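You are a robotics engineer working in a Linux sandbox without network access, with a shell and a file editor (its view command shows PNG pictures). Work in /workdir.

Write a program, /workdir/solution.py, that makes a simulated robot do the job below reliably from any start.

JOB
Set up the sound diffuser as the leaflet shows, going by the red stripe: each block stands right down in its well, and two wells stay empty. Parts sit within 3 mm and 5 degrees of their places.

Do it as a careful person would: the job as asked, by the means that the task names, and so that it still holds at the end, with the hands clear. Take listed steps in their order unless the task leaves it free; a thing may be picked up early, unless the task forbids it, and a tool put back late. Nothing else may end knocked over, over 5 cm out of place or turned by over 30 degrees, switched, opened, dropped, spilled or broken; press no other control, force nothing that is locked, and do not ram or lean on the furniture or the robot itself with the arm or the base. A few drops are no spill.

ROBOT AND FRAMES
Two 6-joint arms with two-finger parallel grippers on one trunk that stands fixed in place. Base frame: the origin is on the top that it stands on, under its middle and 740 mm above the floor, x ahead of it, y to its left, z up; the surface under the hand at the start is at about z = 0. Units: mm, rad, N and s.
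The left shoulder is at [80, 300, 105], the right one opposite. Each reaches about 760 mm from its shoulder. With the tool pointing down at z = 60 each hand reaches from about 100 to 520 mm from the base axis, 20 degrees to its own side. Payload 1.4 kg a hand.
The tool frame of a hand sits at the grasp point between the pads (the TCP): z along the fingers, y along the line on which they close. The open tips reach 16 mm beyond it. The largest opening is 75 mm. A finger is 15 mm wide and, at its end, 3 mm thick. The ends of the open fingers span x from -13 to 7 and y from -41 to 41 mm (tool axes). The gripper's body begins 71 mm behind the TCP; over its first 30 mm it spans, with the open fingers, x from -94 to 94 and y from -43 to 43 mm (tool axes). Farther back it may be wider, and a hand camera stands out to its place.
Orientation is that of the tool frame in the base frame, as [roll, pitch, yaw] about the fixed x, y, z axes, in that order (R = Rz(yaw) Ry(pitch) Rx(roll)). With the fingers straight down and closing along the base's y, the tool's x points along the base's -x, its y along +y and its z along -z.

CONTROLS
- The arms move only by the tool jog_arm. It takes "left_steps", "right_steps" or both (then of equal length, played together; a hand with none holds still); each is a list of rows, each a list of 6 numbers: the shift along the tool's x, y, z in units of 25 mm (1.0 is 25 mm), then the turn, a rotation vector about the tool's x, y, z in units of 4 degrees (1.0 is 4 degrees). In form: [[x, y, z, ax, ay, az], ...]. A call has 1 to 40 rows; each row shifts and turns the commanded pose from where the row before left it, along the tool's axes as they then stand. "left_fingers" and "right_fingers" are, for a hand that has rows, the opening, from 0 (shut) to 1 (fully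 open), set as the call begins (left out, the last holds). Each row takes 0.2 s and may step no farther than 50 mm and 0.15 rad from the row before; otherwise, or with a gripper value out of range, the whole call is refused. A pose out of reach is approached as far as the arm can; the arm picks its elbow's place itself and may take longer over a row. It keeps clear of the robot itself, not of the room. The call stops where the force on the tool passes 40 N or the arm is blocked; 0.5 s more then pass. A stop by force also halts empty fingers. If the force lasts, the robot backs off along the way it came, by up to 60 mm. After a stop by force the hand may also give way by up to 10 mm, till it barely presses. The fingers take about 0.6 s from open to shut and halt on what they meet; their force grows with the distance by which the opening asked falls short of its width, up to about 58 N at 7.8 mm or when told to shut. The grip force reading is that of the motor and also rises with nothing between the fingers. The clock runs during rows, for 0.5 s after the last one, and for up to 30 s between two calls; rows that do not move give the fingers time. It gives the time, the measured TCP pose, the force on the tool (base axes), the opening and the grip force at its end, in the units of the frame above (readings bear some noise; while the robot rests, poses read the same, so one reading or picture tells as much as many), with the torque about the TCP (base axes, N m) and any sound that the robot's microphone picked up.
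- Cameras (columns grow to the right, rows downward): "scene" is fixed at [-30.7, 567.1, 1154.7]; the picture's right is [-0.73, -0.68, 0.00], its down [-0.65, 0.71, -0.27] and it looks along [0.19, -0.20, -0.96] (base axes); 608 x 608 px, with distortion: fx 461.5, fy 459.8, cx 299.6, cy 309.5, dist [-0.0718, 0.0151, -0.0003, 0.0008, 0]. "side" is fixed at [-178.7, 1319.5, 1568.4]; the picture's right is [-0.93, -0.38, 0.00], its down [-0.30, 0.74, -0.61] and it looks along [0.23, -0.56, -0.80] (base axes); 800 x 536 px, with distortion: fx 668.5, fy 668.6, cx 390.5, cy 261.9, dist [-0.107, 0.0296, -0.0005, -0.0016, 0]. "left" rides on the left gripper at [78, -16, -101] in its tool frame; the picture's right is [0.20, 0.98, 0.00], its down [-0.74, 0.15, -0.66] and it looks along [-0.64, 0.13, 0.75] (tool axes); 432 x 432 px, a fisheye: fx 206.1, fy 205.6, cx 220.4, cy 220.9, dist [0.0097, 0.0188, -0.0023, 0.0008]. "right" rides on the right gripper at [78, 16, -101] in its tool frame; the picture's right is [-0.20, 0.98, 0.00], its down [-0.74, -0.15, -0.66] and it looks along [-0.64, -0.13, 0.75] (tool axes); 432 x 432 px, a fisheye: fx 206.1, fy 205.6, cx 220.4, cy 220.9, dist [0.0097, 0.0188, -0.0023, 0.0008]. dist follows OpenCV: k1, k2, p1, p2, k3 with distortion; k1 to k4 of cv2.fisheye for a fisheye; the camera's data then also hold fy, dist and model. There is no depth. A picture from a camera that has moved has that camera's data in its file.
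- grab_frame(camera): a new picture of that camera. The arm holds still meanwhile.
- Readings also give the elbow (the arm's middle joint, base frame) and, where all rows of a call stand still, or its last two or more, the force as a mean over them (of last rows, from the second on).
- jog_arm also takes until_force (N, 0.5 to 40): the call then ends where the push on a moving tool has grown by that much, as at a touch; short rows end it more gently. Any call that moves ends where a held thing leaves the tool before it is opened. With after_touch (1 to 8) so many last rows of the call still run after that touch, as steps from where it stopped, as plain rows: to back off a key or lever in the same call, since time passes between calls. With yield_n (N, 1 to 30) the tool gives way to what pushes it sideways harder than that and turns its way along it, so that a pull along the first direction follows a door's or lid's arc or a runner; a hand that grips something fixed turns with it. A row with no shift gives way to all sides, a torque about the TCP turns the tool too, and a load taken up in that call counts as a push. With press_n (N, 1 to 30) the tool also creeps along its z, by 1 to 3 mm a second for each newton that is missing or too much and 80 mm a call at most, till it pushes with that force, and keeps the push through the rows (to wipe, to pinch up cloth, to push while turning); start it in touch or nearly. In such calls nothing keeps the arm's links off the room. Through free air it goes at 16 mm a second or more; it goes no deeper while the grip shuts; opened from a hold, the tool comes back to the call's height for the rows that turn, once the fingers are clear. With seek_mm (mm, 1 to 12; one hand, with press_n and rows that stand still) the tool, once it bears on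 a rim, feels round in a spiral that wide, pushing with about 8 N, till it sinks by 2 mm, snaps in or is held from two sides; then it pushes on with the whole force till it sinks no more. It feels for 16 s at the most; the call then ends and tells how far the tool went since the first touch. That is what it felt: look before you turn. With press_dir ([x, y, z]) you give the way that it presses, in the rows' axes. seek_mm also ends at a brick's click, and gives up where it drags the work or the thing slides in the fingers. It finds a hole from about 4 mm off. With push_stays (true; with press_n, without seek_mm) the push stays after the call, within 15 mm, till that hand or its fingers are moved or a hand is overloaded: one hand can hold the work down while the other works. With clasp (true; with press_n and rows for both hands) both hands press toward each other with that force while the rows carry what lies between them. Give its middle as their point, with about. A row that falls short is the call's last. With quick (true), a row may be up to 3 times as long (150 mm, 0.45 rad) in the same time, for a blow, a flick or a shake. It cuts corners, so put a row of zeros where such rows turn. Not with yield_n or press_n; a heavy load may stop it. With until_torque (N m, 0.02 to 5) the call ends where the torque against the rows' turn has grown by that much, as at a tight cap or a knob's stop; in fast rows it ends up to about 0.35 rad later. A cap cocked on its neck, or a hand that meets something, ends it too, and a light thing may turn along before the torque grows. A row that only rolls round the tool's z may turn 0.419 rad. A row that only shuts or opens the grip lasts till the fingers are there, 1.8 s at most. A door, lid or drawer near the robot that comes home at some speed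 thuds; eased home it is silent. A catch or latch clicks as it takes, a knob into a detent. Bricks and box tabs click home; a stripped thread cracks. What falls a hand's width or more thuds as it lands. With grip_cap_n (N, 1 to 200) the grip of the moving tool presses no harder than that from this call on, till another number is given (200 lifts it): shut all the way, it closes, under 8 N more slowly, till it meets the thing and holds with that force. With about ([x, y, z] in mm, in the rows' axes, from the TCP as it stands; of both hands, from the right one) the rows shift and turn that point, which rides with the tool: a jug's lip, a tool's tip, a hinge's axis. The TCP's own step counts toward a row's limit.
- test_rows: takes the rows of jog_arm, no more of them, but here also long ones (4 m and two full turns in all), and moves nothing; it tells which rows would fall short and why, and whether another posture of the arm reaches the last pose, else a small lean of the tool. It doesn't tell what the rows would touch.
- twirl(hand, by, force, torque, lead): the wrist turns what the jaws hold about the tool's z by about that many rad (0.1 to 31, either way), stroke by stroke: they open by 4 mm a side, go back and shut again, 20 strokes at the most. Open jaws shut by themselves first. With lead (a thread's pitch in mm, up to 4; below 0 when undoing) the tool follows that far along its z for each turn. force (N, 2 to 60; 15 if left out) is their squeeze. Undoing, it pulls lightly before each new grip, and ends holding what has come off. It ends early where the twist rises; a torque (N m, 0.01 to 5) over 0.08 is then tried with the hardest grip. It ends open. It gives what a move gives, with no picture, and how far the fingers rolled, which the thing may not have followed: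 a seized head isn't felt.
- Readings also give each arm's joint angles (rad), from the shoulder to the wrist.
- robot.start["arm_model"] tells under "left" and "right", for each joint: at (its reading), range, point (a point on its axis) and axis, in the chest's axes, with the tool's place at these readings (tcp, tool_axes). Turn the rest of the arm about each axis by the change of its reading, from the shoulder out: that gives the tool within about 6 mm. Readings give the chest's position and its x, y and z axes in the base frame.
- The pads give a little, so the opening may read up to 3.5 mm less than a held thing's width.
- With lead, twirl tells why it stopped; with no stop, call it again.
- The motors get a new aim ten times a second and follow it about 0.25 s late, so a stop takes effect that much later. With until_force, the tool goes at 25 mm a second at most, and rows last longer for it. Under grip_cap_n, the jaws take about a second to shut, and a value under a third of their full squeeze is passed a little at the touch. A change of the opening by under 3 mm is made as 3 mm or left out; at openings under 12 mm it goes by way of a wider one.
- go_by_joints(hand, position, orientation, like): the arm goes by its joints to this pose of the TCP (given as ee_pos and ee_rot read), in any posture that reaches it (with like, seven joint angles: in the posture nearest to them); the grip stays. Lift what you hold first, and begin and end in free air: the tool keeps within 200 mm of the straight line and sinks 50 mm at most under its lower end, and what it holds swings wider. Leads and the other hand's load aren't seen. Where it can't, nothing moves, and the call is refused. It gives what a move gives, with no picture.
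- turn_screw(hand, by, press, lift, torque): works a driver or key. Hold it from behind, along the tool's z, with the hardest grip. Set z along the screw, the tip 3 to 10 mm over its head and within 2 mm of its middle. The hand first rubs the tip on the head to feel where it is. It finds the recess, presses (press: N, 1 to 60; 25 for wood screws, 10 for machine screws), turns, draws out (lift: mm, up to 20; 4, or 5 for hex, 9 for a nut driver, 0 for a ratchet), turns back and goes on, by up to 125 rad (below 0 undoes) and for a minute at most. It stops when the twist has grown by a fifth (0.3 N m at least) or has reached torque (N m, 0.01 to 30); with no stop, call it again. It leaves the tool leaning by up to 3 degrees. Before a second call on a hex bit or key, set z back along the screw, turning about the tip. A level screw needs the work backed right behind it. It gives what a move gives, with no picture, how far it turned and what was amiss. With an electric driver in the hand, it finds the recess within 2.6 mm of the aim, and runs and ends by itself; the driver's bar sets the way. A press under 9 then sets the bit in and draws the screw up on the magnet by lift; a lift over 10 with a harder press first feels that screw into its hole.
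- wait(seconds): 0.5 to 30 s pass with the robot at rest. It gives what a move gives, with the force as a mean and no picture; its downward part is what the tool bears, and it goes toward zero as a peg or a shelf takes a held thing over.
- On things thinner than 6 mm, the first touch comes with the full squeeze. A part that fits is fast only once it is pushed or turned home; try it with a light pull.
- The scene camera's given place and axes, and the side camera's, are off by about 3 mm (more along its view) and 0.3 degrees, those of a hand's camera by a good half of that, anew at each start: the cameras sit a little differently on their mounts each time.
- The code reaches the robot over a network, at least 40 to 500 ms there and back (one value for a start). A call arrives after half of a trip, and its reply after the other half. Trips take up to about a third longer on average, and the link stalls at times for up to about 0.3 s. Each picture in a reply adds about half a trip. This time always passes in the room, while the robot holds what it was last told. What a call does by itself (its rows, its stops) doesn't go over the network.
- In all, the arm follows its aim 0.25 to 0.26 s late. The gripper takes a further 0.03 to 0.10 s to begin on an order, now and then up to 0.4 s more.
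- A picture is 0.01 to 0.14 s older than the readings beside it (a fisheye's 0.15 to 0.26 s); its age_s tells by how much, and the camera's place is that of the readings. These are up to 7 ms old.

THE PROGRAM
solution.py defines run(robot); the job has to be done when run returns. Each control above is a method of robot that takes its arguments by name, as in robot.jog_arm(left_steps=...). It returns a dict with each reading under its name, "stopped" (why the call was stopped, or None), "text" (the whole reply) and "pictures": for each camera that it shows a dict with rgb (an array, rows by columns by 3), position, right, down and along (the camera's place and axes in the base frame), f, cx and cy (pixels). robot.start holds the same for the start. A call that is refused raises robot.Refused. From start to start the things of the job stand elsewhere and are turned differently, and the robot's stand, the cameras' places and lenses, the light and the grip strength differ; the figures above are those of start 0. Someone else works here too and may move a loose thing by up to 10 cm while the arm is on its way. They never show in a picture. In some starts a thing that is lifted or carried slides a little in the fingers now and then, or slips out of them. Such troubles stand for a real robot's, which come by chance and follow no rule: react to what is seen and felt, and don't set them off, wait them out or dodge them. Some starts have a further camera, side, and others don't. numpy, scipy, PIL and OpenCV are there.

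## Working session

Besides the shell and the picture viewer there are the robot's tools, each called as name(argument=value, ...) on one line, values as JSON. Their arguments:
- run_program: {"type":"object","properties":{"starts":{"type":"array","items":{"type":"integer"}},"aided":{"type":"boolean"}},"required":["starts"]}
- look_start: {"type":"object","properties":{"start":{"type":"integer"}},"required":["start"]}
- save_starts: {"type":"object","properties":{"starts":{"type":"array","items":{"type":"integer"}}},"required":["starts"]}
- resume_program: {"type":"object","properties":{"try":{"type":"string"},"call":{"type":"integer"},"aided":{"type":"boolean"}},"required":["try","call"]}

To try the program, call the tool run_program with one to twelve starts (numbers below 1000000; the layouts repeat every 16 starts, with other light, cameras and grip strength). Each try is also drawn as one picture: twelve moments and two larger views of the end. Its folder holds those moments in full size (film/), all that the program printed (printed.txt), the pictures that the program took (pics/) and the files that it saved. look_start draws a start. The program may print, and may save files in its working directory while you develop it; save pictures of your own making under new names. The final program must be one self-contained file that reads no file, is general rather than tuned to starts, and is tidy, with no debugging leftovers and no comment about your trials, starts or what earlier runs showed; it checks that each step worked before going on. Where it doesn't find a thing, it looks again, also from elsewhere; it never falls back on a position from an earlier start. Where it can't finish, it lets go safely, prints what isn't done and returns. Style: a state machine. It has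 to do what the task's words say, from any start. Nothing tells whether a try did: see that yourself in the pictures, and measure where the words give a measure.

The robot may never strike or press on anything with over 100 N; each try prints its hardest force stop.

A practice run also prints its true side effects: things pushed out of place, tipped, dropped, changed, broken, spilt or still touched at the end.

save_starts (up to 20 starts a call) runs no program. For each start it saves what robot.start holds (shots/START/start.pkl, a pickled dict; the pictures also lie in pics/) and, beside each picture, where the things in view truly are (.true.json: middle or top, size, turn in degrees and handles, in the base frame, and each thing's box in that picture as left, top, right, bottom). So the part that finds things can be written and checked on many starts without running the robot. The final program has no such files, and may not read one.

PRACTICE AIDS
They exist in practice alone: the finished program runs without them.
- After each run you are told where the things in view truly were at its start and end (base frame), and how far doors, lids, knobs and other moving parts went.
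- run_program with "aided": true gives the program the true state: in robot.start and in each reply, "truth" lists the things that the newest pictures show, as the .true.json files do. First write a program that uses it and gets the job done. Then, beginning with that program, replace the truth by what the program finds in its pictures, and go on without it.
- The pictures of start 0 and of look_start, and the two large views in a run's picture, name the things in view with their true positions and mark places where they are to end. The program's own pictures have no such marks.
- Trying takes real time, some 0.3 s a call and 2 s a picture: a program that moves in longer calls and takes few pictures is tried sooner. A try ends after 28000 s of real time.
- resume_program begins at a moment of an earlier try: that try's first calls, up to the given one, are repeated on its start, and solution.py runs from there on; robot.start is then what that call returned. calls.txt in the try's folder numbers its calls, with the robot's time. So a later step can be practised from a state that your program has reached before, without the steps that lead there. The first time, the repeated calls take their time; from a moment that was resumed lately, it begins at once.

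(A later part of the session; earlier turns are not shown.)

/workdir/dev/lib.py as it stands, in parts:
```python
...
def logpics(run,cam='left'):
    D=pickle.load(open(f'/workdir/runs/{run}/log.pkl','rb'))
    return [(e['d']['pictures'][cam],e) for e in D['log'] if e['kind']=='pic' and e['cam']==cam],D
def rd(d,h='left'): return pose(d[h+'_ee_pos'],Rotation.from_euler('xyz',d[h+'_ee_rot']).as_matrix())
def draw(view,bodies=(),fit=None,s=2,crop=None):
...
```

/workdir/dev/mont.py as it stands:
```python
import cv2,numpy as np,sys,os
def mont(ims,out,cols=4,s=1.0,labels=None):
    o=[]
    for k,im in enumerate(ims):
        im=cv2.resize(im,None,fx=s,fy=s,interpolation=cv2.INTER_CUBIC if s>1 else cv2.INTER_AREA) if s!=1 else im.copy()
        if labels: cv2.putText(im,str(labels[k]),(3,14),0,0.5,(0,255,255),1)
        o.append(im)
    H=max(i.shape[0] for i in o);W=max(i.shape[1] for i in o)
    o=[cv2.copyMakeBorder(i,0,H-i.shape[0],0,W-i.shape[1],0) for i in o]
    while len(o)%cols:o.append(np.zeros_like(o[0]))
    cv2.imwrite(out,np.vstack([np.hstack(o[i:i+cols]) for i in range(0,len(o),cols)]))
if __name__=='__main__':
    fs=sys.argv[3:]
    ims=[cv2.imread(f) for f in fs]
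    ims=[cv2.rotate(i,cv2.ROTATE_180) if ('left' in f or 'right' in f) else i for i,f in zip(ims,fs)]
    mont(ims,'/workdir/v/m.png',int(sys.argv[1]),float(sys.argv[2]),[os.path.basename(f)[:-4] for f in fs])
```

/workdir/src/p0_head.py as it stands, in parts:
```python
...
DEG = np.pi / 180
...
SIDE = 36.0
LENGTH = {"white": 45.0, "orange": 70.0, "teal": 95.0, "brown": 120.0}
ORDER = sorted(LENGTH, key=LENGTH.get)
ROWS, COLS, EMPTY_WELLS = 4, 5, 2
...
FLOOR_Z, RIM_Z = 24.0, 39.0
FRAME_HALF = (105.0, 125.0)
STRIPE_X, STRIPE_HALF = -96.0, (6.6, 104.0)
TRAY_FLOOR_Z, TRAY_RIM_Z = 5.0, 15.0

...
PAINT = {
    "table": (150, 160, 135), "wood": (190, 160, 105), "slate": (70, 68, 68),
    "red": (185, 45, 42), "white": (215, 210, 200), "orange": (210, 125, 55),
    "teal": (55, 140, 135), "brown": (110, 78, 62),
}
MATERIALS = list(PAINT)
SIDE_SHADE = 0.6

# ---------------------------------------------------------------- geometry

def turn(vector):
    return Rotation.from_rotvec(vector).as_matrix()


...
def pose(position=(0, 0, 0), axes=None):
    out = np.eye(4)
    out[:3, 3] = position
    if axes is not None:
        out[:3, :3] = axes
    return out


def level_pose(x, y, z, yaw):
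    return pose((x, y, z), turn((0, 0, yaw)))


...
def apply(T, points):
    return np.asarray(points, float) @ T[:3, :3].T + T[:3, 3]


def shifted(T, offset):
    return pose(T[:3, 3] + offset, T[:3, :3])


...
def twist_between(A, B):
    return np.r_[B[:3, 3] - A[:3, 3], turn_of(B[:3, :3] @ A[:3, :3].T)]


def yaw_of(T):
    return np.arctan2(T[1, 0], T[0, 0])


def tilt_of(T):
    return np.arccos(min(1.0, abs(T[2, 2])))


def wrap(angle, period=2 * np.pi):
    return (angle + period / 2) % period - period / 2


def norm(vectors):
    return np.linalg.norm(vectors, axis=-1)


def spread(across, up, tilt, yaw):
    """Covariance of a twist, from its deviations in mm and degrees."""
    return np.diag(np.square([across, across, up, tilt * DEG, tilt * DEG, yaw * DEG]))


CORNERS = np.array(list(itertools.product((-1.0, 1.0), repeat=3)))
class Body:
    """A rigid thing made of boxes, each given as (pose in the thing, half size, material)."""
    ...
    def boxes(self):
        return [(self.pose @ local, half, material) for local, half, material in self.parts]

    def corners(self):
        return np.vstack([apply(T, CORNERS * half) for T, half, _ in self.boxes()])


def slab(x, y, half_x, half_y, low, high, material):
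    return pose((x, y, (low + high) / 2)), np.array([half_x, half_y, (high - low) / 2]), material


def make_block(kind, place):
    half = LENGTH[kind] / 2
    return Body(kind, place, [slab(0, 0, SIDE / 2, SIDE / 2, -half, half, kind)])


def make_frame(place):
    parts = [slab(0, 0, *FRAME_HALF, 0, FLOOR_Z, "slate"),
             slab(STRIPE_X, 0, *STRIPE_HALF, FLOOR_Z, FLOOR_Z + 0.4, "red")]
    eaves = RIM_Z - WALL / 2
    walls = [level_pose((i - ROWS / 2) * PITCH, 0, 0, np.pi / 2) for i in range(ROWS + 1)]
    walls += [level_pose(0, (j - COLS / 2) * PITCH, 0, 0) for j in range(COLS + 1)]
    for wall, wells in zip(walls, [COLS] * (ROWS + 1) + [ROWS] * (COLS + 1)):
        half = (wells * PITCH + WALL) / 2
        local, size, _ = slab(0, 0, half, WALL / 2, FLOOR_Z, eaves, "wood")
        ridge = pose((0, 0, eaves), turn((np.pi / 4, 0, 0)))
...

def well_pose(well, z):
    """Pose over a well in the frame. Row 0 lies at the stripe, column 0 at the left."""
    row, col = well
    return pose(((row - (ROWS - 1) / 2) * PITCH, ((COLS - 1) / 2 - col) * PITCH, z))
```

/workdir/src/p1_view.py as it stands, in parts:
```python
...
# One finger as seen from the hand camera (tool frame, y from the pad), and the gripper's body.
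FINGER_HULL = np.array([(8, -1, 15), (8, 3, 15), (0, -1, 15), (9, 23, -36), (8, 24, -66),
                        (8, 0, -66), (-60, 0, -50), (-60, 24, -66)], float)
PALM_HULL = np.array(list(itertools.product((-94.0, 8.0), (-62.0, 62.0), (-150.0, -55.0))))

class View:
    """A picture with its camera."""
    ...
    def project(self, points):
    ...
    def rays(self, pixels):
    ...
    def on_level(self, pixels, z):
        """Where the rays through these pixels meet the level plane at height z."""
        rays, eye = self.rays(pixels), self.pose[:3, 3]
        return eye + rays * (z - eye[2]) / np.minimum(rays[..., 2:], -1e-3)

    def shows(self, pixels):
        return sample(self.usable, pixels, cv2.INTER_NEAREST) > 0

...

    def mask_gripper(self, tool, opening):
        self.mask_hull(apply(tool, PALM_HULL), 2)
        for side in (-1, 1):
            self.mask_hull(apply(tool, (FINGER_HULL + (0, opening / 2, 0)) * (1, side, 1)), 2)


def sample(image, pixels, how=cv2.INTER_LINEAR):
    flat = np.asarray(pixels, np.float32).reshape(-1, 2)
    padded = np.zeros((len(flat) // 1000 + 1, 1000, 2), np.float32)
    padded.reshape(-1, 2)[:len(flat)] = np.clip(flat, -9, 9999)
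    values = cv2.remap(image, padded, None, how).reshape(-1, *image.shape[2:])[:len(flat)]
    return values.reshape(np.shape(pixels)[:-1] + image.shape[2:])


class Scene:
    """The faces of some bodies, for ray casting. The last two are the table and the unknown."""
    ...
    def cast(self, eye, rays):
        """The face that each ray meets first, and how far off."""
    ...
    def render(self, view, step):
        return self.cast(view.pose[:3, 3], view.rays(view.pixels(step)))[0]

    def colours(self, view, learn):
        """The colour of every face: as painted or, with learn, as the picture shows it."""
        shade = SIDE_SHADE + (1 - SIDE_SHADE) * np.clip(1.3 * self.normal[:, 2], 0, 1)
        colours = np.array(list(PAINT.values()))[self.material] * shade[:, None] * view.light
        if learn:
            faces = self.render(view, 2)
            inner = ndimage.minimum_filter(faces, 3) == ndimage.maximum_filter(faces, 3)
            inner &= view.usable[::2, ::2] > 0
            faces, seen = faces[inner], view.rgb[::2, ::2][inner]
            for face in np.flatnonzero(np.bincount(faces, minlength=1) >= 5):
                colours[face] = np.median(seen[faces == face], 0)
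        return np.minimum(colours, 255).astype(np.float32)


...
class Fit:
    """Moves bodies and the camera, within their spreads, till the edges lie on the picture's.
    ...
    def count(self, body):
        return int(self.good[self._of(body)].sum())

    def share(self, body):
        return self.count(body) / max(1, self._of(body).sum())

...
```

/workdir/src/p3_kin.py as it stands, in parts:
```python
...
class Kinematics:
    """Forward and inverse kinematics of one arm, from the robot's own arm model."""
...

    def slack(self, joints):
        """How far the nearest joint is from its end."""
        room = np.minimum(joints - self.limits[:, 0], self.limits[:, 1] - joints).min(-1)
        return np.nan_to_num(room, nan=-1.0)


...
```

```bash
cd /workdir; cat >> dev/lib.py <<'EOF'
KIND={'short block':'white','medium block':'orange','long block':'teal','extra long block':'brown'}
def truth_bodies(things,fill=True):
    fr=None;bl=[]
    for t in things:
        if 'frame' in t['name']: fr=make_frame(level_pose(*t['centre'][:2],0,(t['yaw']+90)*DEG))
        elif t['name'] in KIND: bl.append(make_block(KIND[t['name']],level_pose(*t['centre'][:2],sum(t['foot_top_z'])/2,t['yaw']*DEG)))
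    if fill and len(bl)==15:
        def ex(a,b,k): return make_block('brown',level_pose(*(a.centre+(a.centre-b.centre)*k)[:2],65,0))
        bl+=[ex(bl[13],bl[14],1),ex(bl[12],bl[11],1),ex(bl[12],bl[11],2)]
    return fr,bl
def shot(i,cam='scene'):
    d=pickle.load(open(f'/workdir/shots/{i}/start.pkl','rb'))
    if cam not in d['pictures']: return None,None,None,d
    return (View(d['pictures'][cam]),*truth_bodies(json.load(open(f'/workdir/shots/{i}/pics/000_scene.true.json'))['things']),d)
EOF
cat > /tmp/a.py <<'EOF'
exec(open('dev/lib.py').read())
import collections
S=collections.defaultdict(list);ims=[];Ls=[]
for i in range(56):
    v,fr,bl,d=shot(i)
    if 'side' not in d['pictures'] or len(bl)!=18:print(i,list(d['pictures']),len(bl))
    X,Y=np.meshgrid(np.arange(0,450,10),np.arange(-200,750,10))
    tab=np.median(sample(v.rgb,v.project(np.stack([X,Y,0*X],-1))).reshape(-1,3),0);L=tab/PAINT['table'];Ls.append(tab)
    sc=Scene([fr]+bl);f=sc.render(v,1);inner=ndimage.minimum_filter(f,3)==ndimage.maximum_filter(f,3)
    for k in np.unique(f[inner]):
        m=inner&(f==k)
        if sc.owner[k]>0 and m.sum()>25: S[(MATERIALS[sc.material[k]],sc.normal[k,2]>.5)].append(np.median(v.rgb[m],0)/L)
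    X,Y=np.meshgrid(np.arange(600,60,-2.),np.arange(850,-300,-2.),indexing='ij')
    ims.append(sample(v.rgb,v.project(np.stack([X,Y,0*X+10],-1)))[...,::-1].astype(np.uint8))
for k in sorted(S): a=np.array(S[k]);print(k,len(a),np.median(a,0),'lum',np.percentile(a.mean(1),[2,50,98]),'logRG',np.percentile(np.log(a[:,0]/a[:,1]),[2,50,98]),'logBG',np.percentile(np.log(a[:,2]/a[:,1]),[2,50,98]))
Ls=np.array(Ls);o=np.argsort(Ls.mean(1));print(Ls[o[[0,1,2,28,-3,-2,-1]]])
sel=list(o[:3])+list(o[-3:])+[14,15,12,13,44,23]
mont([ims[k] for k in sel],'v/m.png',3,0.9,sel)
EOF
python3 /tmp/a.py
```

```text
('brown', np.False_) 437 [70.99 52.34 39.06] lum [34.7  54.12 77.55] logRG [0.16 0.28 0.35] logBG [-0.41 -0.31 -0.24]
('brown', np.True_) 280 [118.46  96.99  79.12] lum [ 83.01  98.43 113.56] logRG [0.15 0.21 0.26] logBG [-0.25 -0.2  -0.15]
('orange', np.False_) 260 [132.58  88.84  46.25] lum [ 57.94  89.57 128.85] logRG [0.3  0.46 0.63] logBG [-1.03 -0.73 -0.49]
('orange', np.True_) 224 [221.22 162.38  89.32] lum [143.68 157.31 170.81] logRG [0.16 0.31 0.41] logBG [-0.74 -0.6  -0.41]
('teal', np.False_) 323 [46.76 87.8  80.04] lum [ 49.39  72.64 113.24] logRG [-0.88 -0.68 -0.06] logBG [-0.21 -0.06  0.03]
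('teal', np.True_) 224 [ 82.41 161.61 157.42] lum [121.15 133.22 162.78] logRG [-0.78 -0.68 -0.54] logBG [-0.05 -0.02 -0.  ]
('white', np.False_) 124 [148.63 148.54 130.46] lum [ 88.18 142.79 213.02] logRG [-0.07 -0.    0.11] logBG [-0.28 -0.11 -0.02]
('white', np.True_) 280 [234.22 245.77 236.24] lum [204.19 238.54 265.15] logRG [-0.13 -0.05 -0.02] logBG [-0.09 -0.04  0.04]
[[121.41 116.16  92.06]
 [124.2  127.25 106.23]
 [129.31 126.16 105.84]
 [153.22 155.77 139.72]
 [179.61 183.25 159.13]
 [192.47 193.19 169.22]
 [191.64 194.   170.8 ]]
```

View /workdir/v/m.png

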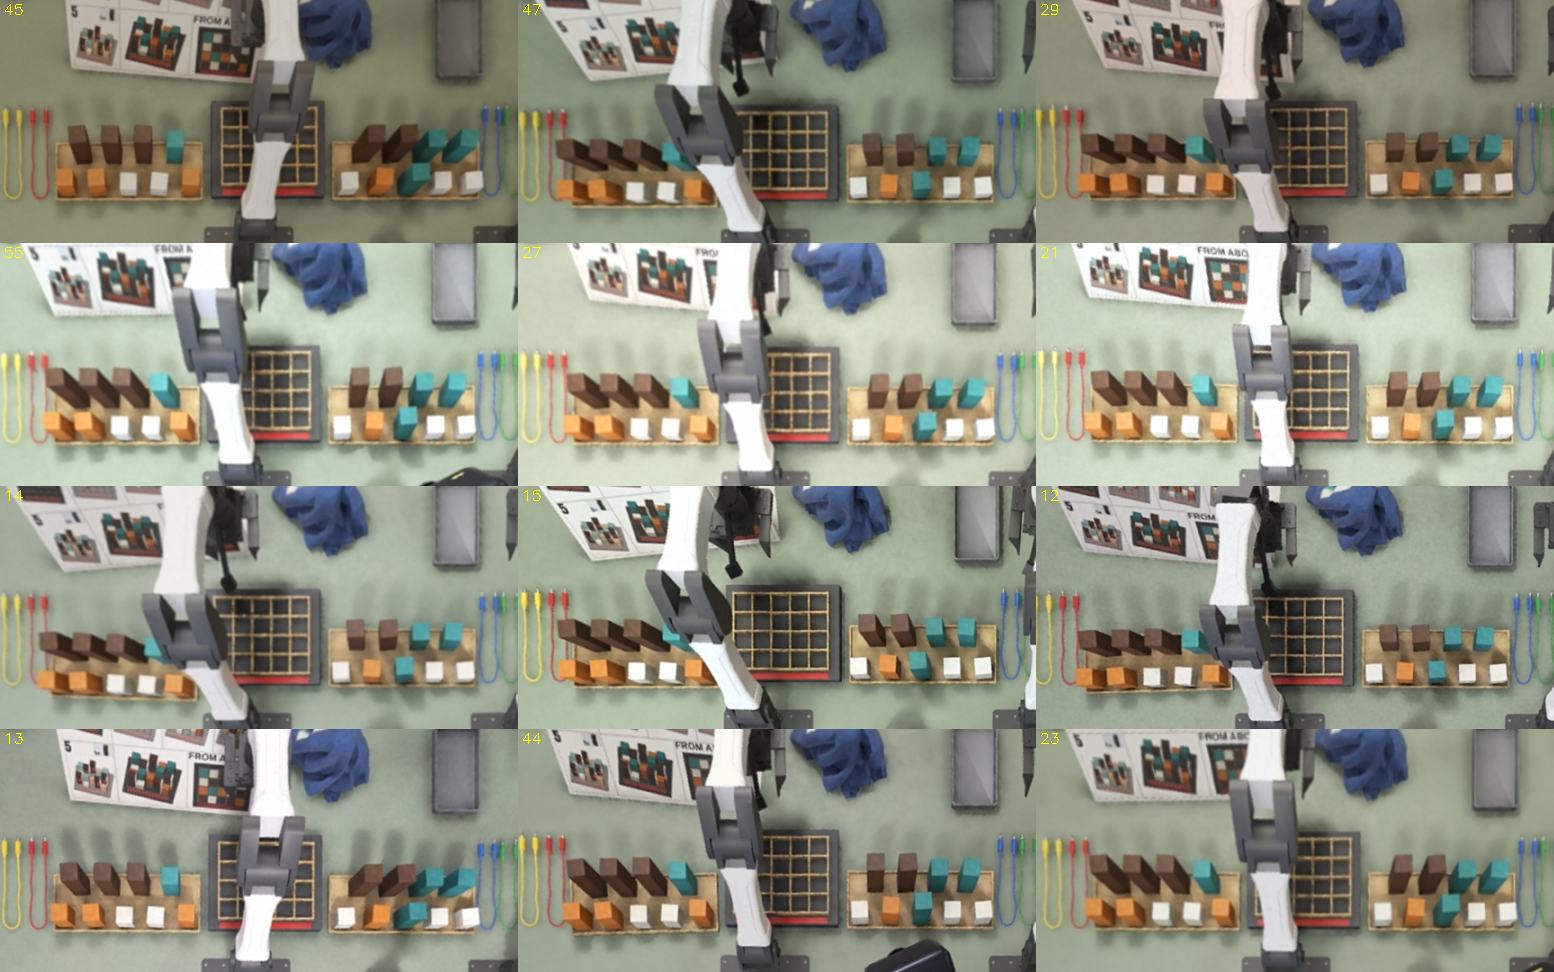

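```bash
cd /workdir; cat > /tmp/a.py <<'EOF'
exec(open('dev/lib.py').read())
F=pickle.load(open('v/fits.pkl','rb'))
P,D=logpics('004_start10');V={}
for run,k,vp,fp,sh in F:
    if '10' in run:
        pic,e=P[k];v=View(pic);v.mask_gripper(rd(e['last']),75);v.pose=vp;Fit(v,[(make_frame(fp),None)],camera=spread(60,40,25,25),reaches=(4,3,3));V[k]=v
from scipy.optimize import least_squares
ims=[]
for i,c in ((1,'scene'),(1,'side')):
    v=shot(i,c)[0]
    ims.append(v)
# leaflet corners in start 1 (scene from 760px montage, side from 3x crop)
sc=(np.array([(898,161),(919,292)])-[760,0]+.5)/1.25-.5
sd=(np.array([(84,434),(312,768),(722,439),(168,612),(525,429),(584,530),(695,446)])+.5)/3-.5+100
for a,b in zip(sc,sd):
    s=least_squares(lambda x:np.r_[ims[0].project(x)-a,ims[1].project(x)-b],[400,500,50.]);print(s.x,s.fun)
    if a[1]<200: top=s.x
G=ims[1].on_level(sd[1:4],0);print(G,norm(G[1]-G[0]),norm(top-G[0]),norm(G[2]-G[0]))
u=(G[1]-G[0])/norm(G[1]-G[0]);w=top-G[0];w-=u*(w@u);w/=norm(w);print('lean',np.degrees(np.arccos(w[2])))
n=np.cross(u,w);e=ims[1].pose[:3,3];r=ims[1].rays(sd[4:]);X=e+r*(((G[0]-e)@n)/(r@n))[:,None];print((X-G[0])@np.array([u,w]).T)
X,Y=np.meshgrid(np.arange(300,130,-.5),np.arange(760,380,-.5),indexing='ij')
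out=[sample(v.rgb,v.project(np.stack([X,Y,0*X+12],-1)))[...,::-1].astype(np.uint8) for v in (V[15],V[14],shot(10)[0],V[5])]
mont(out,'v/m.png',2,1)
import collections
S=collections.defaultdict(list)
for k,v in V.items():
    fr,bl=truth_bodies(P[k][1]['d']['truth']);sc=Scene([fr]+bl);f=sc.render(v,1);inner=(ndimage.minimum_filter(f,3)==ndimage.maximum_filter(f,3))&(v.usable>0)
    L=np.median(v.rgb[inner&(sc.owner[f]==-1)],0)/(150,157,138)
    for j in np.unique(f[inner]):
        m=inner&(f==j)
        if sc.owner[j]>=0 and m.sum()>25: S[(MATERIALS[sc.material[j]],sc.normal[j,2]>.5)].append(np.median(v.rgb[m],0)/L)
for k in sorted(S): a=np.array(S[k]);print(k,len(a),np.median(a,0),'lum',np.percentile(a.mean(1),[5,50,95]),'logRG',np.percentile(np.log(a[:,0]/a[:,1]),[5,50,95]),'logBG',np.percentile(np.log(a[:,2]/a[:,1]),[5,50,95]))
EOF
python3 /tmp/a.py
```

```text
[606.92 680.45 261.22] [-0.41 -1.12  0.85  0.59]
[453.2  706.48   6.79] [-0.04 -0.13  0.1   0.06]
[[457.49 704.76   0.  ]
 [397.36 284.63   0.  ]
 [650.32 671.44   0.  ]] 424.4051132345258 301.91781101515534 195.6839006263727
lean 30.090673286390967
[[277.07 114.04]
 [278.82  13.68]
 [399.38  10.61]]
('brown', np.False_) 62 [60.81 42.42 30.4 ] lum [28.32 44.53 72.03] logRG [0.24 0.35 0.41] logBG [-0.44 -0.33 -0.18]
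('brown', np.True_) 20 [135.64 104.3   85.54] lum [ 84.09 108.61 159.57] logRG [0.14 0.26 0.3 ] logBG [-0.24 -0.2  -0.11]
('orange', np.False_) 26 [126.44  70.57  26.51] lum [ 46.72  74.95 114.32] logRG [0.43 0.58 0.62] logBG [-1.06 -0.94 -0.62]
('orange', np.True_) 11 [244.32 179.6  103.23] lum [162.02 176.66 209.91] logRG [0.27 0.31 0.36] logBG [-0.68 -0.54 -0.48]
('red', np.True_) 18 [210.55  74.02  69.28] lum [100.97 118.02 130.79] logRG [0.87 1.04 1.13] logBG [-0.09 -0.06 -0.03]
('slate', np.False_) 5 [49.63 52.72 54.  ] lum [44.27 52.19 53.47] logRG [-0.06 -0.05 -0.04] logBG [0.01 0.03 0.06]
('slate', np.True_) 18 [87.38 86.13 85.83] lum [62.63 86.57 91.93] logRG [-0.02  0.01  0.03] logBG [-0.02  0.    0.03]
('teal', np.False_) 27 [42.68 90.19 82.55] lum [ 61.37  71.95 123.  ] logRG [-0.82 -0.71 -0.56] logBG [-0.15 -0.08  0.04]
('teal', np.True_) 12 [100.   199.03 205.14] lum [145.96 167.72 198.28] logRG [-0.72 -0.69 -0.65] logBG [0.02 0.03 0.04]
('white', np.False_) 20 [155.83 155.15 134.7 ] lum [116.51 150.56 174.69] logRG [0.   0.03 0.18] logBG [-0.24 -0.13 -0.06]
('white', np.True_) 18 [259.97 263.54 264.84] lum [224.61 261.92 311.09] logRG [-0.08 -0.03 -0.01] logBG [-0.02  0.01  0.03]
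('wood', np.False_) 137 [79.17 63.25 38.4 ] lum [33.69 60.19 82.77] logRG [0.18 0.24 0.35] logBG [-0.89 -0.49 -0.4 ]
('wood', np.True_) 45 [200.   179.26 130.33] lum [126.6  170.36 199.31] logRG [0.06 0.12 0.17] logBG [-0.37 -0.32 -0.24]
```

View /workdir/v/m.png

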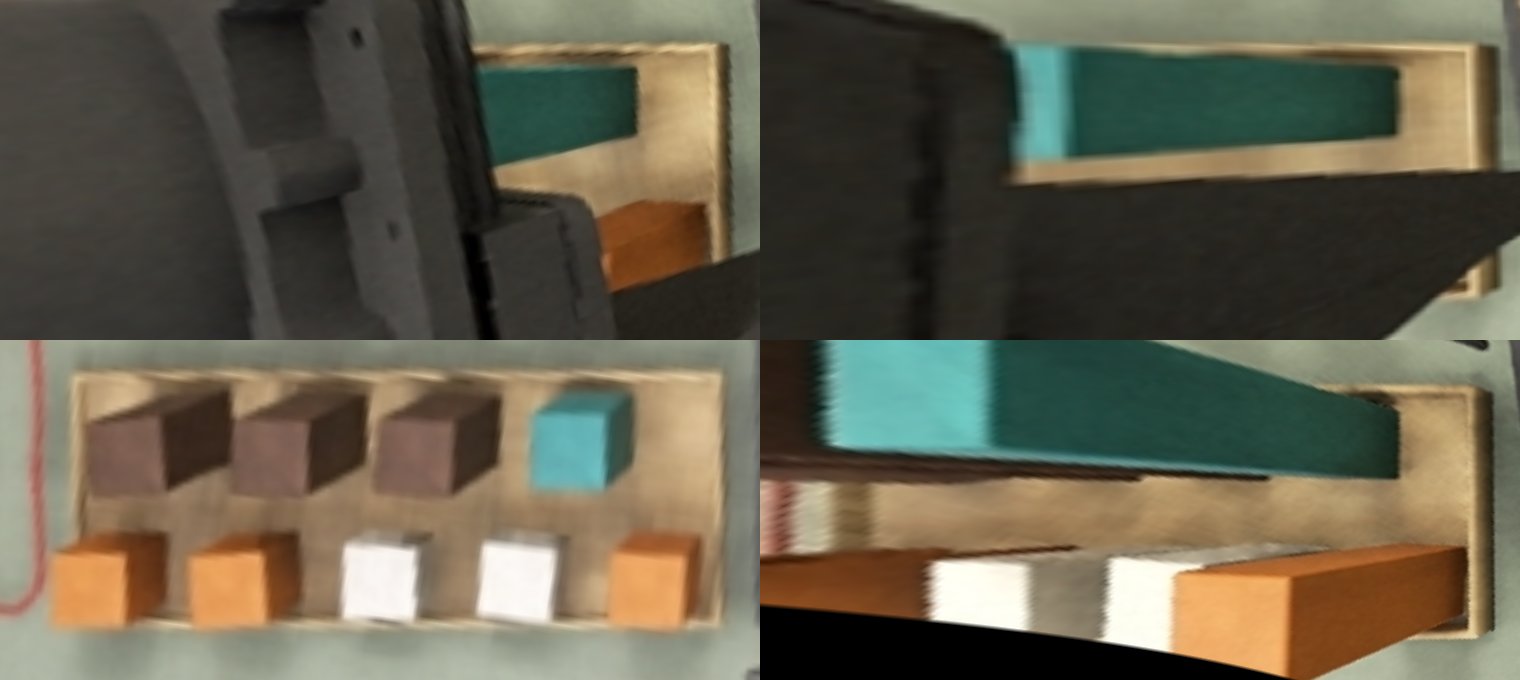

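```bash
cd /workdir; python3 - <<'EOF'
s=open('/workdir/src/p0_head.py').read()
a=s.index('TRAY_FLOOR_Z, TRAY_RIM_Z');b=s.index('# ---------------------------------------------------------------- geometry')
s=s[:a]+'''TRAY_HALF, TRAY_FLOOR_Z, TRAY_RIM_Z = (64.0, 163.0), 5.0, 13.0
PANEL_HALF = (51.0, 61.0)  # the leaflet's view from above, in the frame's axes
SHEET_MIDDLE, SHEET_HALF = (86.0, 128.0), (149.0, 210.0)  # the sheet, from that panel's middle
WORK_AREA = ((-150.0, 700.0), (-450.0, 950.0))

# Each material in neutral light (RGB): facing up, facing sideways, and how much its hue varies.
PAINT = {
    "table": ((150, 157, 138), (105, 110, 93), 0.04),
    "wood": ((186, 164, 118), (100, 80, 50), 0.05),
    "slate": ((84, 83, 82), (48, 49, 49), 0.05),
    "red": ((200, 72, 68), (125, 40, 36), 0.18),
    "white": ((240, 246, 242), (152, 150, 133), 0.045),
    "orange": ((230, 167, 94), (132, 79, 35), 0.08),
    "teal": ((88, 174, 173), (45, 89, 82), 0.14),
    "brown": ((125, 99, 81), (66, 48, 35), 0.055),
}
MATERIALS = list(PAINT)


'''+s[b:]
s=s.replace('''def well_pose(''','''def make_tray(place):
    x, y = TRAY_HALF
    parts = [slab(0, 0, x, y, 0, TRAY_FLOOR_Z, "wood")]
    for side in (-1, 1):
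        parts += [slab(side * (x - 2), 0, 2, y, TRAY_FLOOR_Z, TRAY_RIM_Z, "wood"),
                  slab(0, side * (y - 2), x, 2, TRAY_FLOOR_Z, TRAY_RIM_Z, "wood")]
    return Body("tray", place, parts)


def make_leaflet(panel):
    return Body("leaflet", panel, [slab(*SHEET_MIDDLE, *SHEET_HALF, -4, 0, "white")])


def well_pose(''')
s=s.replace('''        return np.vstack([apply(T, CORNERS * half) for T, half, _ in self.boxes()])
''','''        return np.vstack([apply(T, CORNERS * half) for T, half, _ in self.boxes()])

    def distance(self, points):
        """How far points lie outside the thing; below zero inside it."""
        nearest = np.inf
        for T, half, _ in self.boxes():
            beyond = np.abs((points - T[:3, 3]) @ T[:3, :3]) - half
            nearest = np.minimum(nearest, norm(np.maximum(beyond, 0))
                                 + np.minimum(beyond.max(-1), 0))
        return nearest

    def skin(self, spacing=9.0):
        """Points all over the thing's first box, in its own axes."""
        return box_skin(-self.parts[0][1], self.parts[0][1], spacing)


def box_skin(low, high, spacing):
    ticks = [np.linspace(a, b, int(np.ceil((b - a) / spacing)) + 1) for a, b in zip(low, high)]
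    grid = np.array(list(itertools.product(*ticks)))
    return grid[((grid == low) | (grid == high)).any(1)]
''')
open('/workdir/src/p0_head.py','w').write(s)
s=open('/workdir/src/p1_view.py').read()
s=s.replace('''        shade = SIDE_SHADE + (1 - SIDE_SHADE) * np.clip(1.3 * self.normal[:, 2], 0, 1)
        colours = np.array(list(PAINT.values()))[self.material] * shade[:, None] * view.light
''','''        upward = np.clip(1.3 * self.normal[:, 2:], 0, 1)
        paint = np.array([looks[:2] for looks in PAINT.values()])[self.material]
        colours = (upward * paint[:, 0] + (1 - upward) * paint[:, 1]) * view.light
''')
s=s.replace('''PALM_HULL = np.array(list(itertools.product((-94.0, 8.0), (-62.0, 62.0), (-150.0, -55.0))))''','''PALM_HULL = np.array(list(itertools.product((-94.0, 8.0), (-46.0, 46.0), (-150.0, -66.0))))''')
s=s.replace("(8, 0, -66), (-60, 0, -50), (-60, 24, -66)]","(8, 0, -66), (-60, 0, -50), (-60, 20, -66)]").replace("(9, 23, -36), (8, 24, -66)","(8, 20, -36), (7, 23, -64)")
s=s.replace('''

def sample(image''','''
    def measure_light(self, bodies):
        """Takes brightness and colour cast from the bare table."""
        scene, pixels = Scene(bodies), self.pixels(4)
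        ground = self.on_level(pixels, 0)
        bare = (scene.owner[scene.render(self, 4)] == -1) & self.shows(pixels)
        bare &= (np.abs(ground[..., :2] - np.mean(WORK_AREA, 1)) < (250, 450)).all(-1)
        seen = self.rgb[::4, ::4][bare]
        if len(seen) > 100:
            hue = np.log((seen[:, ::2] + 8) / (seen[:, 1:2] + 8))
            off = norm(hue - np.median(hue, 0))
            self.light = np.median(seen[off <= np.median(off)], 0) / PAINT["table"][0]

    def chances(self):
        """How likely each pixel shows each material, facing up or sideways (rows, cols, m, 2)."""
        def traits(rgb):
            logs = np.log(rgb + 3)
            return np.stack([logs[..., 0] - logs[..., 1], logs[..., 2] - logs[..., 1],
                             np.log(rgb.mean(-1) + 3)], -1)

        seen = traits(cv2.GaussianBlur(self.rgb, (0, 0), 0.7))
        out = np.zeros(seen.shape[:2] + (len(PAINT), 2), np.float32)
        for m, (top, side, hue) in enumerate(PAINT.values()):
            for k, (rgb, width) in enumerate([(top, (hue, 1.3 * hue, 0.18)),
                                              (side, (1.3 * hue, 1.9 * hue, 0.32))]):
                off = (seen - traits(np.minimum(rgb * self.light, 255))) / width
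                out[..., m, k] = np.exp(-0.5 * np.square(off).sum(-1)) / np.prod(width)
        return out / (out.sum((2, 3), keepdims=True) + 0.5) * self.usable[..., None, None]


def sample(image''')
open('/workdir/src/p1_view.py','w').write(s)
s=open('/workdir/src/p3_kin.py').read()
s=s.replace('''    def slack(''','''    def outline(self, joints):
        """Balls (middle, radius) that cover the arm."""
        frames = self.frames(joints)
        knots = [self.base] + [apply(frames[k], self.points[k]) for k in (1, 2, 3, 4)]
        knots += list(apply(frames[5] @ self.tool, [(-44, 0, -150), (-44, 0, -80), (-10, 0, -10),
                                                    (0, 0, -100), (82, -16, -105)]))
        radii = [55, 50, 65, 45, 50, 50, 75, 50, 20, 22]
        balls = np.column_stack([knots, radii])
        return np.vstack([np.linspace(a, b, 10) for a, b in zip(balls, balls[1:])])

    def slack(''')
open('/workdir/src/p3_kin.py','w').write(s)
s=open('/workdir/src/p1_view.py').read()
s=s.replace('''    def mask_gripper(''','''    def mask_balls(self, balls):
        for ball in balls:
            radius = ball[3] * self.focal[0] / norm(ball[:3] - self.pose[:3, 3])
            column, row = np.clip(self.project(ball[:3]), -9999, 9999)
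            cv2.circle(self.usable, (int(column), int(row)), int(radius + 2), 0, -1)

    def mask_gripper(''')
open('/workdir/src/p1_view.py','w').write(s)
EOF
cat > src/p2_find.py <<'EOF'

# ---------------------------------------------------------------- finding things

MAP_CELL = 3.0
MAP_X, MAP_Y = np.meshgrid(*(np.arange(*span, MAP_CELL) for span in WORK_AREA), indexing="ij")


def chance_of(chances, *materials):
    return chances[:, :, [MATERIALS.index(material) for material in materials]].sum((2, 3))


def find_rectangles(view, z, layers, yaws, least, apart):
    """Level poses at height z where a pattern of rectangles fits, the best first.

    layers lists (picture of chances, [(x, half x, half y, weight), ...]).
    """
    pixels = view.project(np.stack([MAP_X, MAP_Y, np.full_like(MAP_X, z)], -1))
    maps = [sample(image.astype(np.float32), pixels) for image, _ in layers]
    size = max(np.hypot(abs(x) + a, b) for _, pattern in layers for x, a, b, _ in pattern)
    ticks = np.arange(-int(size / MAP_CELL), int(size / MAP_CELL) + 1) * MAP_CELL
    offsets = np.add.outer(ticks, 1j * ticks)
    scores = np.zeros((len(yaws),) + MAP_X.shape, np.float32)
    for score, yaw in zip(scores, yaws):
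        local = offsets * np.exp(-1j * yaw)
        for plan, (_, pattern) in zip(maps, layers):
            kernel = np.zeros(local.shape, np.float32)
            for x, half_x, half_y, weight in pattern:
                inside = (np.abs(local.real - x) <= half_x) & (np.abs(local.imag) <= half_y)
                kernel += weight * inside / inside.sum()
            score += cv2.filter2D(plan, -1, kernel, borderType=cv2.BORDER_CONSTANT)
    best, found = scores.max(0), []
    while best.max() > least and len(found) < 14:
        at = np.unravel_index(best.argmax(), best.shape)
        found.append(level_pose(MAP_X[at], MAP_Y[at], z, yaws[scores[:, at[0], at[1]].argmax()]))
        best[np.hypot(MAP_X - MAP_X[at], MAP_Y - MAP_Y[at]) < apart] = -1
    return found


def find_frame(view, seated, camera=None):
    """The frame, by its red stripe and its grid. seated lists its blocks in its own axes."""
    chances = view.chances()
    stripe = [(STRIPE_X, *STRIPE_HALF, 1.0)]
    layers = [(chance_of(chances, "red"), stripe),
              (chance_of(chances, "slate") - chance_of(chances, "table"), [(0, *FRAME_HALF, 0.8)])]
    best, best_count = None, 60
    for guess in find_rectangles(view, FLOOR_Z, layers, np.arange(0, 360, 3) * DEG, 0.25, 15)[:5]:
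        frame = make_frame(shifted(guess, (0, 0, -FLOOR_Z)))
        filled = Body("frame", frame.pose, frame.parts + [b.boxes()[0] for b in seated])
        fit = Fit(view, [(filled, spread(6, 0.01, 0.01, 2))], camera=camera,
                  reaches=(20 if view.fisheye else 8, 3, 3), search=500)
        if fit.share(filled) > 0.45 and fit.count(filled) > best_count:
            best, best_count = frame.at(filled.pose), fit.count(filled)
    return best


def find_trays(view, others):
    chances = view.chances()
    x, y = TRAY_HALF
    layers = [(chance_of(chances, "wood") - chance_of(chances, "slate"), [(0, x, y, 1.0)]),
              (chance_of(chances, "table"), [(0, x, y, -2.5), (0, x + 15, y + 15, 2.0)])]
    trays = []
    for guess in find_rectangles(view, TRAY_RIM_Z, layers, np.arange(0, 180, 3) * DEG, 0.3, 200):
        tray = make_tray(shifted(guess, (0, 0, -TRAY_RIM_Z)))
        fit = Fit(view, [(tray, spread(6, 0.01, 0.01, 2))], others, reaches=(8, 3, 3), search=500)
        if fit.share(tray) > 0.45 and fit.count(tray) > 100:
            trays.append(tray)
    return trays


def support_height(point, bodies):
    """The height of the tray or table under a point."""
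    over = [body for body in bodies if body.kind == "tray"
            and body.distance(np.r_[point[:2], 2.0]) < 0]
    return TRAY_FLOOR_Z if over else 0.0


def colour_evidence(view, chances, block, others):
    """How much better the block explains its pixels than the others do, and how much shows."""
    corners = view.project(block.corners())
    low = np.clip(corners.min(0) - 4, -100, 900)
    high = np.clip(corners.max(0) + 4, -100, 900)
    pixels = np.stack(np.meshgrid(*(np.linspace(a, b, 36) for a, b in zip(low, high))), -1)
    eye, rays = view.pose[:3, 3], view.rays(pixels)
    own, behind = Scene([block]), Scene(others)
    (face, depth), (other_face, other_depth) = own.cast(eye, rays), behind.cast(eye, rays)
    covered = own.owner[face] == 0
    seen = covered & (depth < other_depth) & view.shows(pixels)
    if seen.sum() < 10:
        return 0.0, 0.0
    column, row = np.rint(pixels[seen]).astype(int).T
    chance = chances[np.clip(row, 0, len(chances) - 1), np.clip(column, 0, chances.shape[1] - 1)]
    top, side = chance[:, MATERIALS.index(block.kind)].T
    mine = np.where(own.normal[face[seen], 2] > 0.6, top + 0.4 * side, side + 0.6 * top)
    twin = behind.material[other_face[seen]] == MATERIALS.index(block.kind)
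    twin &= other_depth[seen] < depth[seen] + SIDE / 2
    return float(np.mean(mine * ~twin)), seen.sum() / covered.sum()


def overlap(block, others):
    skin = apply(block.pose, block.skin())
    return max([0.0] + [-body.distance(skin).min() for body in others
                        if body.kind != "tray" and norm(body.centre - block.centre) < 450])


LYING = pose(axes=turn((0, np.pi / 2, 0)))


def block_guesses(view, chances, kind, known, lying):
    tops = chances[:, :, MATERIALS.index(kind), 0]
    scene = Scene([body for body in known if body.kind in (kind, "leaflet")])
    taken = scene.owner[scene.render(view, 2)] >= 0
    tops = tops * (cv2.resize(taken.astype(np.uint8), tops.shape[::-1]) == 0)
    length, height = (LENGTH[kind], SIDE) if lying else (SIDE, LENGTH[kind])
    pattern = [(0, length / 2, SIDE / 2, 1.6), (0, length / 2 + 9, SIDE / 2 + 9, -1.2)]
    yaws = np.arange(0, 180 if lying else 90, 15) * DEG
    for top in find_rectangles(view, height + 3, [(tops, pattern)], yaws, 0.3, 25):
        centre = top[:3, 3] + (0, 0, support_height(top[:3, 3], known) - 3 - height / 2)
        yield make_block(kind, pose(centre, top[:3, :3]) @ (LYING if lying else np.eye(4)))


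def find_blocks(view, known, kinds=ORDER):
    """Blocks beside the known things, standing or lying on the table or a tray."""
    chances, found = view.chances(), []
    for lying in (False, True):
        guesses = [guess for kind in kinds
                   for guess in block_guesses(view, chances, kind, known + found, lying)
                   if overlap(guess, known + found) < 12]
        rated = []
        for block in guesses:
            others = known + found + [other for other in guesses if other is not block
                                      and not lying and overlap(block, [other]) == 0]
            fit = Fit(view, [(block, spread(3.5, 1, 0.3, 12))], others,
                      reaches=(14 if view.fisheye else 6.5, 3, 2), search=300)
            colour, showing = colour_evidence(view, chances, block, others)
            if colour > 0.45 and showing > 0.45 and fit.share(block) > 0.5:
                rated.append((colour + fit.share(block), block))
        for _, block in sorted(rated, key=lambda pair: -pair[0]):
            if overlap(block, known + found) < 6:
                found.append(block)
    return found


# ---------------------------------------------------------------- reading the leaflet

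PANEL_CORNERS = np.array([(1, 1), (1, -1), (-1, -1), (-1, 1)], np.float32)


def quadrilateral(points):
    """The corners, clockwise in the picture, of an outline that has four straight sides."""
    hull = cv2.convexHull(points.astype(np.float32))
    rough = cv2.approxPolyDP(hull, 0.04 * cv2.arcLength(hull, True), True)[:, 0]
    if len(rough) != 4:
        return None
    lines, on_side = [], np.zeros(len(points), bool)
    for a, b in zip(rough, np.roll(rough, -1, 0)):
        local = (points - a) @ (1, 1j) / ((b - a) @ (1, 1j))
        near = (np.abs(local.imag) < 0.08) & (np.abs(local.real - 0.5) < 0.4)
        if near.sum() < 8:
            return None
        dx, dy, x, y = cv2.fitLine(points[near].astype(np.float32), cv2.DIST_HUBER, 0, 0.01,
                                   0.01)[:, 0]
        lines.append(np.array([dy, -dx, dx * y - dy * x], float))
        on_side |= np.abs(points @ lines[-1][:2] + lines[-1][2]) < 2
    corners = np.cross(np.roll(lines, 1, 0), lines)
    return (corners[:, :2] / corners[:, 2:]).astype(np.float32) if on_side.mean() > 0.8 else None


def dark_panels(view):
    """Poses in which the leaflet's view from above could be a dark patch of this picture."""
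    grey = cv2.GaussianBlur(view.rgb.min(2), (0, 0), 0.6)
    paper = cv2.morphologyEx(grey, cv2.MORPH_CLOSE, np.ones((61, 61), np.uint8))
    lens = np.diag([view.focal[0], view.focal[0], 1.0])
    model = np.column_stack([PANEL_CORNERS * PANEL_HALF, np.zeros(4)])
    for level in (0.6, 0.72):
        dark = ndimage.binary_fill_holes(grey < level * paper).astype(np.uint8)
        dark = cv2.morphologyEx(dark, cv2.MORPH_OPEN, np.ones((7, 7), np.uint8))
        for outline in cv2.findContours(dark * view.usable, cv2.RETR_LIST,
                                        cv2.CHAIN_APPROX_NONE)[0]:
            if not 700 < cv2.contourArea(outline) < 30000:
                continue
            rays = view.rays(outline[:, 0])
            axes = Rotation.align_vectors([rays.mean(0), view.pose[:3, 0]], [(0, 0, 1), (1, 0, 0)],
                                          weights=[1000, 1])[0].as_matrix()
            local = rays @ axes
            corners = quadrilateral(view.focal[0] * local[:, :2] / np.maximum(local[:, 2:], 0.1))
            for shift in range(0 if corners is None else 4):
                _, turns, places, _ = cv2.solvePnPGeneric(
                    model, np.roll(corners, shift, 0), lens, None, flags=cv2.SOLVEPNP_IPPE)
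                for vector, place in zip(turns, places):
                    yield pose(view.pose[:3, 3], axes) @ pose(place[:, 0], turn(vector[:, 0]))


def panel_colour(view, panel, x, y, half_x, half_y):
    """The colour of a patch of the leaflet's view from above, given in the frame's measures."""
    patch = np.array(list(itertools.product(x + half_x * np.linspace(-1, 1, 5),
                                            y + half_y * np.linspace(-1, 1, 5), [0.0])))
    pixels = view.project(apply(panel, patch * PANEL_HALF[1] / FRAME_HALF[1]))
    return np.median(sample(view.rgb, pixels), 0) if view.shows(pixels).all() else None


def printed_kind(colour):
    """Which block a printed colour (as a share of the paper's) stands for; None for no block."""
    red, green, blue = colour
    if red < 0.8 * green:
        return "teal"
    if blue > 0.55:
        return "white"
    if red > 0.5 and red > 1.6 * blue:
        return "orange"
    return "brown" if red > 1.17 * blue else None


def read_leaflet(view):
    """The plan {well: kind} and the leaflet, if the picture shows all of the view from above."""
    for panel in dark_panels(view):
        stripe = panel_colour(view, panel, STRIPE_X, 0, 2, 70)
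        paper = panel_colour(view, panel, 0, -FRAME_HALF[1] - 16, 70, 4)
        if stripe is None or paper is None or abs(panel[2, 1]) > 0.25 or panel[2, 2] < 0.2:
            continue
        red, green, blue = stripe / paper
        if red < 1.35 * max(green, blue):
            continue
        wells = list(itertools.product(range(ROWS), range(COLS)))
        colours = [panel_colour(view, panel, *well_pose(well, 0)[:2, 3], 8, 8) for well in wells]
        if any(colour is None for colour in colours):
            continue
        plan = {well: printed_kind(colour / paper) for well, colour in zip(wells, colours)}
        plan = {well: kind for well, kind in plan.items() if kind}
        if len(plan) == len(wells) - EMPTY_WELLS:
            return plan, make_leaflet(panel)
    return None, None

EOF
cat > /tmp/a.py <<'EOF'
exec(open('dev/lib.py').read())
ims=[]
for i in range(0,56,2):
    t0=time.time()
    v,fr,bl,d=shot(i)
    for h in('left','right'):
        K=Kinematics(d,h);v.mask_balls(K.outline(K.at))
    v.measure_light([])
    f=find_frame(v,[]);known=[f] if f else []
    tr=find_trays(v,known);t1=time.time();B=find_blocks(v,known+tr)
    err=[];miss=[]
    for b in bl:
        m=[c for c in B if c.kind==b.kind and norm(c.centre-b.centre)<22 and tilt_of(c.pose)<.2]
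        if m: err.append(np.r_[(m[0].centre-b.centre)[:2],wrap(yaw_of(m[0].pose)-yaw_of(b.pose),np.pi/2)/DEG]);m[0].ok=1
        else: miss.append((b.kind,int(b.centre[1])))
    print(i,None if f is None else (twist_between(fr.pose,f.pose)/[1,1,1,1,1,DEG])[[0,1,5]],[(int(t.centre[0]),int(t.centre[1])) for t in tr],np.mean(err,0),np.std(err,0),miss,[(c.kind,c.centre.astype(int)) for c in B if not hasattr(c,'ok')],round(t1-t0,1),round(time.time()-t1,1))
    if i in(14,44):ims.append(draw(v,known+tr+B,s=2,crop=(30,100,580,500)))
mont(ims,'v/m.png',2,0.7)
EOF
python3 /tmp/a.py
```

```text
0 [-5.02 -6.35 -0.27] [(209, 561), (208, -54)] [-5.11 -6.86  0.13] [1.08 2.31 1.91] [('brown', -12), ('brown', 55)] [('white', array([476, 457,  22])), ('white', array([612,  78,  18]))] 2.6 9.4
2 [-8.61  3.34  0.21] [] [-8.15  3.89  0.31] [2.22 0.58 2.42] [('brown', -10)] [('white', array([493, 473,  22])), ('brown', array([-118, -390,   18])), ('white', array([629, 714,  17])), ('white', array([545, 355,  18]))] 2.6 7.3
4 [-4.53  2.35 -0.04] [] [-3.4   2.61  0.65] [0.55 1.64 1.98] [('brown', 667)] [('orange', array([ 654, -226,   35])), ('brown', array([  72, -428,   17])), ('white', array([660, 448,  17]))] 3.0 7.9
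6 [1.28 4.8  0.2 ] [(217, 572), (217, -40)] [1.26 5.41 1.01] [1.14 1.8  3.38] [('orange', 433), ('orange', 634), ('brown', -12), ('brown', 55)] [('white', array([617,  98,  22])), ('white', array([432, 489,  18]))] 3.2 7.9
8 [-2.12  0.93  0.22] [] [-2.59  0.52  0.21] [0.31 0.8  1.8 ] [] [('white', array([442, 469,  22])), ('white', array([558, 722,  22])), ('white', array([569, 375,  22])), ('brown', array([ 542, -432,   60]))] 3.1 7.5
10 [ 3.53 -3.82  0.11] [(220, 561)] [ 3.4  -4.56 -0.05] [0.86 0.66 1.73] [] [('white', array([462, 452,  22])), ('white', array([571, 706,  22])), ('white', array([512, 486,  17])), ('white', array([580, 425,  18]))] 2.9 6.9
12 [  1.59 -72.77   0.04] [] [ 2.52 10.44 -0.74] [1.25 3.14 3.23] [('white', 88), ('brown', 668), ('brown', 55)] [('orange', array([ 673, -233,   35])), ('white', array([449, 487,  22])), ('brown', array([250, 921,  17])), ('brown', array([250, 920,  18])), ('white', array([536, 541,  18]))] 2.8 7.1
14 [2.78 4.22 0.04] [] [ 3.75  3.96 -0.63] [0.29 1.62 3.14] [('teal', 469)] [('white', array([649, 488,  22])), ('orange', array([ 685, -256,   18])), ('brown', array([511, 913,  17])), ('white', array([678, 697,  18]))] 2.8 8.1
16 [ 3.49 -0.48 -0.25] [(218, 565), (217, -46)] [ 3.15 -0.26  0.22] [0.99 1.24 1.53] [('brown', -12)] [('brown', array([230, 904,  18])), ('white', array([476, 465,  17]))] 2.3 7.0
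18 [-1.72  2.18 -0.18] [] [-0.92  2.64 -0.07] [1.67 0.56 3.09] [('orange', 439), ('brown', -10)] [('brown', array([-120, -363,   17])), ('white', array([504, 483,  18])), ('white', array([643, 718,  17])), ('orange', array([ 668, -236,   18]))] 2.4 6.6
20 [ 1.62 -3.65  0.11] [(218, 585)] [ 1.21 -4.72  0.26] [0.62 1.27 2.25] [] [('white', array([526, 482,  18])), ('orange', array([ 667, -327,   18]))] 2.3 7.8
22 [-2.21 -3.93  0.26] [] [-1.65 -4.43  0.93] [1.1  0.76 2.97] [] [('white', array([420, 481,  22])), ('white', array([565, 384,  22])), ('white', array([610, 375,  18])), ('white', array([460, 488,  17]))] 2.3 6.1
24 [ 6.27 -3.4   0.08] [] [ 7.16 -3.91 -0.02] [0.74 2.44 1.91] [('teal', 466)] [('white', array([450, 466,  22])), ('brown', array([-28, 882,  17]))] 2.6 7.6
26 [-0.28  3.66  0.36] [(211, 569), (216, -44)] [-0.73  2.62  1.41] [2.45 0.41 1.83] [('brown', -12)] [('white', array([681, 421,  18]))] 2.8 7.6
28 [ 3.54  3.97 -0.11] [] [4.96 3.72 0.29] [0.95 1.92 1.74] [] [('brown', array([ -3, 911,  18]))] 2.6 7.0
30 [5.18 4.09 0.12] [] [6.74 4.32 0.52] [0.44 1.32 2.38] [] [('white', array([655, 487,  22]))] 2.9 6.8
32 [ 3.56  6.04 -0.04] [] [ 5.07  6.03 -0.45] [0.73 0.45 2.03] [('orange', 700)] [('white', array([575, 426,  22])), ('white', array([460, 474,  17]))] 2.7 7.2
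34 [ 4.19  3.06 -0.11] [(211, -40)] [4.78 4.41 0.42] [1.57 1.62 2.44] [] [('white', array([450, 449,  17])), ('brown', array([-15, 912,  18]))] 2.7 7.4
36 None [(214, 578), (215, -45)] [1.12 0.27 0.43] [0.57 0.42 1.23] [('brown', -12)] [('white', array([475, 450,  22])), ('brown', array([-63, 906,  18]))] 2.6 6.1
38 [ 7.02 -4.75 -0.06] [] [ 8.51 -4.74  0.02] [0.59 2.23 2.06] [] [('white', array([445, 484,  22])), ('white', array([489, 494,  18]))] 2.7 7.9
40 [4.36 3.16 0.03] [(218, -42)] [ 4.67  3.58 -0.37] [1.37 1.02 1.78] [] [('white', array([456, 475,  17])), ('white', array([686, 656,  18])), ('orange', array([ 666, -237,   18]))] 2.6 8.1
42 [-1.52 -3.19  0.06] [(212, 563), (213, -50)] [-1.48 -3.39 -0.03] [0.54 0.63 2.02] [('orange', 432), ('brown', -12)] [] 2.6 7.6
44 [6.02 3.23 0.03] [] [ 7.68  3.47 -0.56] [1.03 1.55 1.63] [] [('white', array([460, 484,  17]))] 2.6 6.7
46 [ 2.8   2.09 -0.09] [] [3.84 2.29 0.22] [0.64 2.56 2.53] [('orange', 437), ('teal', 469)] [('brown', array([-134,  929,   59])), ('orange', array([ 663, -239,   35])), ('white', array([660, 547,  22])), ('white', array([537, 579,  22])), ('brown', array([ -35, -386,   18]))] 2.8 6.7
48 [ 7.01 -4.52  0.06] [(220, -51)] [ 7.29 -4.21  0.19] [0.99 2.7  2.29] [('orange', 700)] [('white', array([583, 419,  22])), ('brown', array([-91, 930,  18])), ('white', array([495, 466,  18]))] 2.6 7.2
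50 [-1.34 -8.55 -0.01] [] [-2.09 -8.58  0.22] [0.86 1.24 3.24] [] [('white', array([437, 435,  22])), ('white', array([525, 350,  22])), ('white', array([598, 628,  18])), ('white', array([555, 422,  17])), ('white', array([572, 511,  18])), ('white', array([500, 470,  18])), ('orange', array([ 674, -241,   18]))] 2.6 7.2
52 [-2.99  3.97  0.2 ] [] [-1.99  3.39 -0.19] [1.18 0.77 3.59] [] [('orange', array([ 665, -231,   35])), ('white', array([456, 457,  18]))] 2.6 7.2
54 [-1.47 -3.23 -0.06] [] [-0.52 -2.84  0.86] [0.84 3.   1.6 ] [] [('white', array([507, 429,  22])), ('brown', array([-19, 905,  18])), ('white', array([447, 490,  17]))] 2.5 6.8
```

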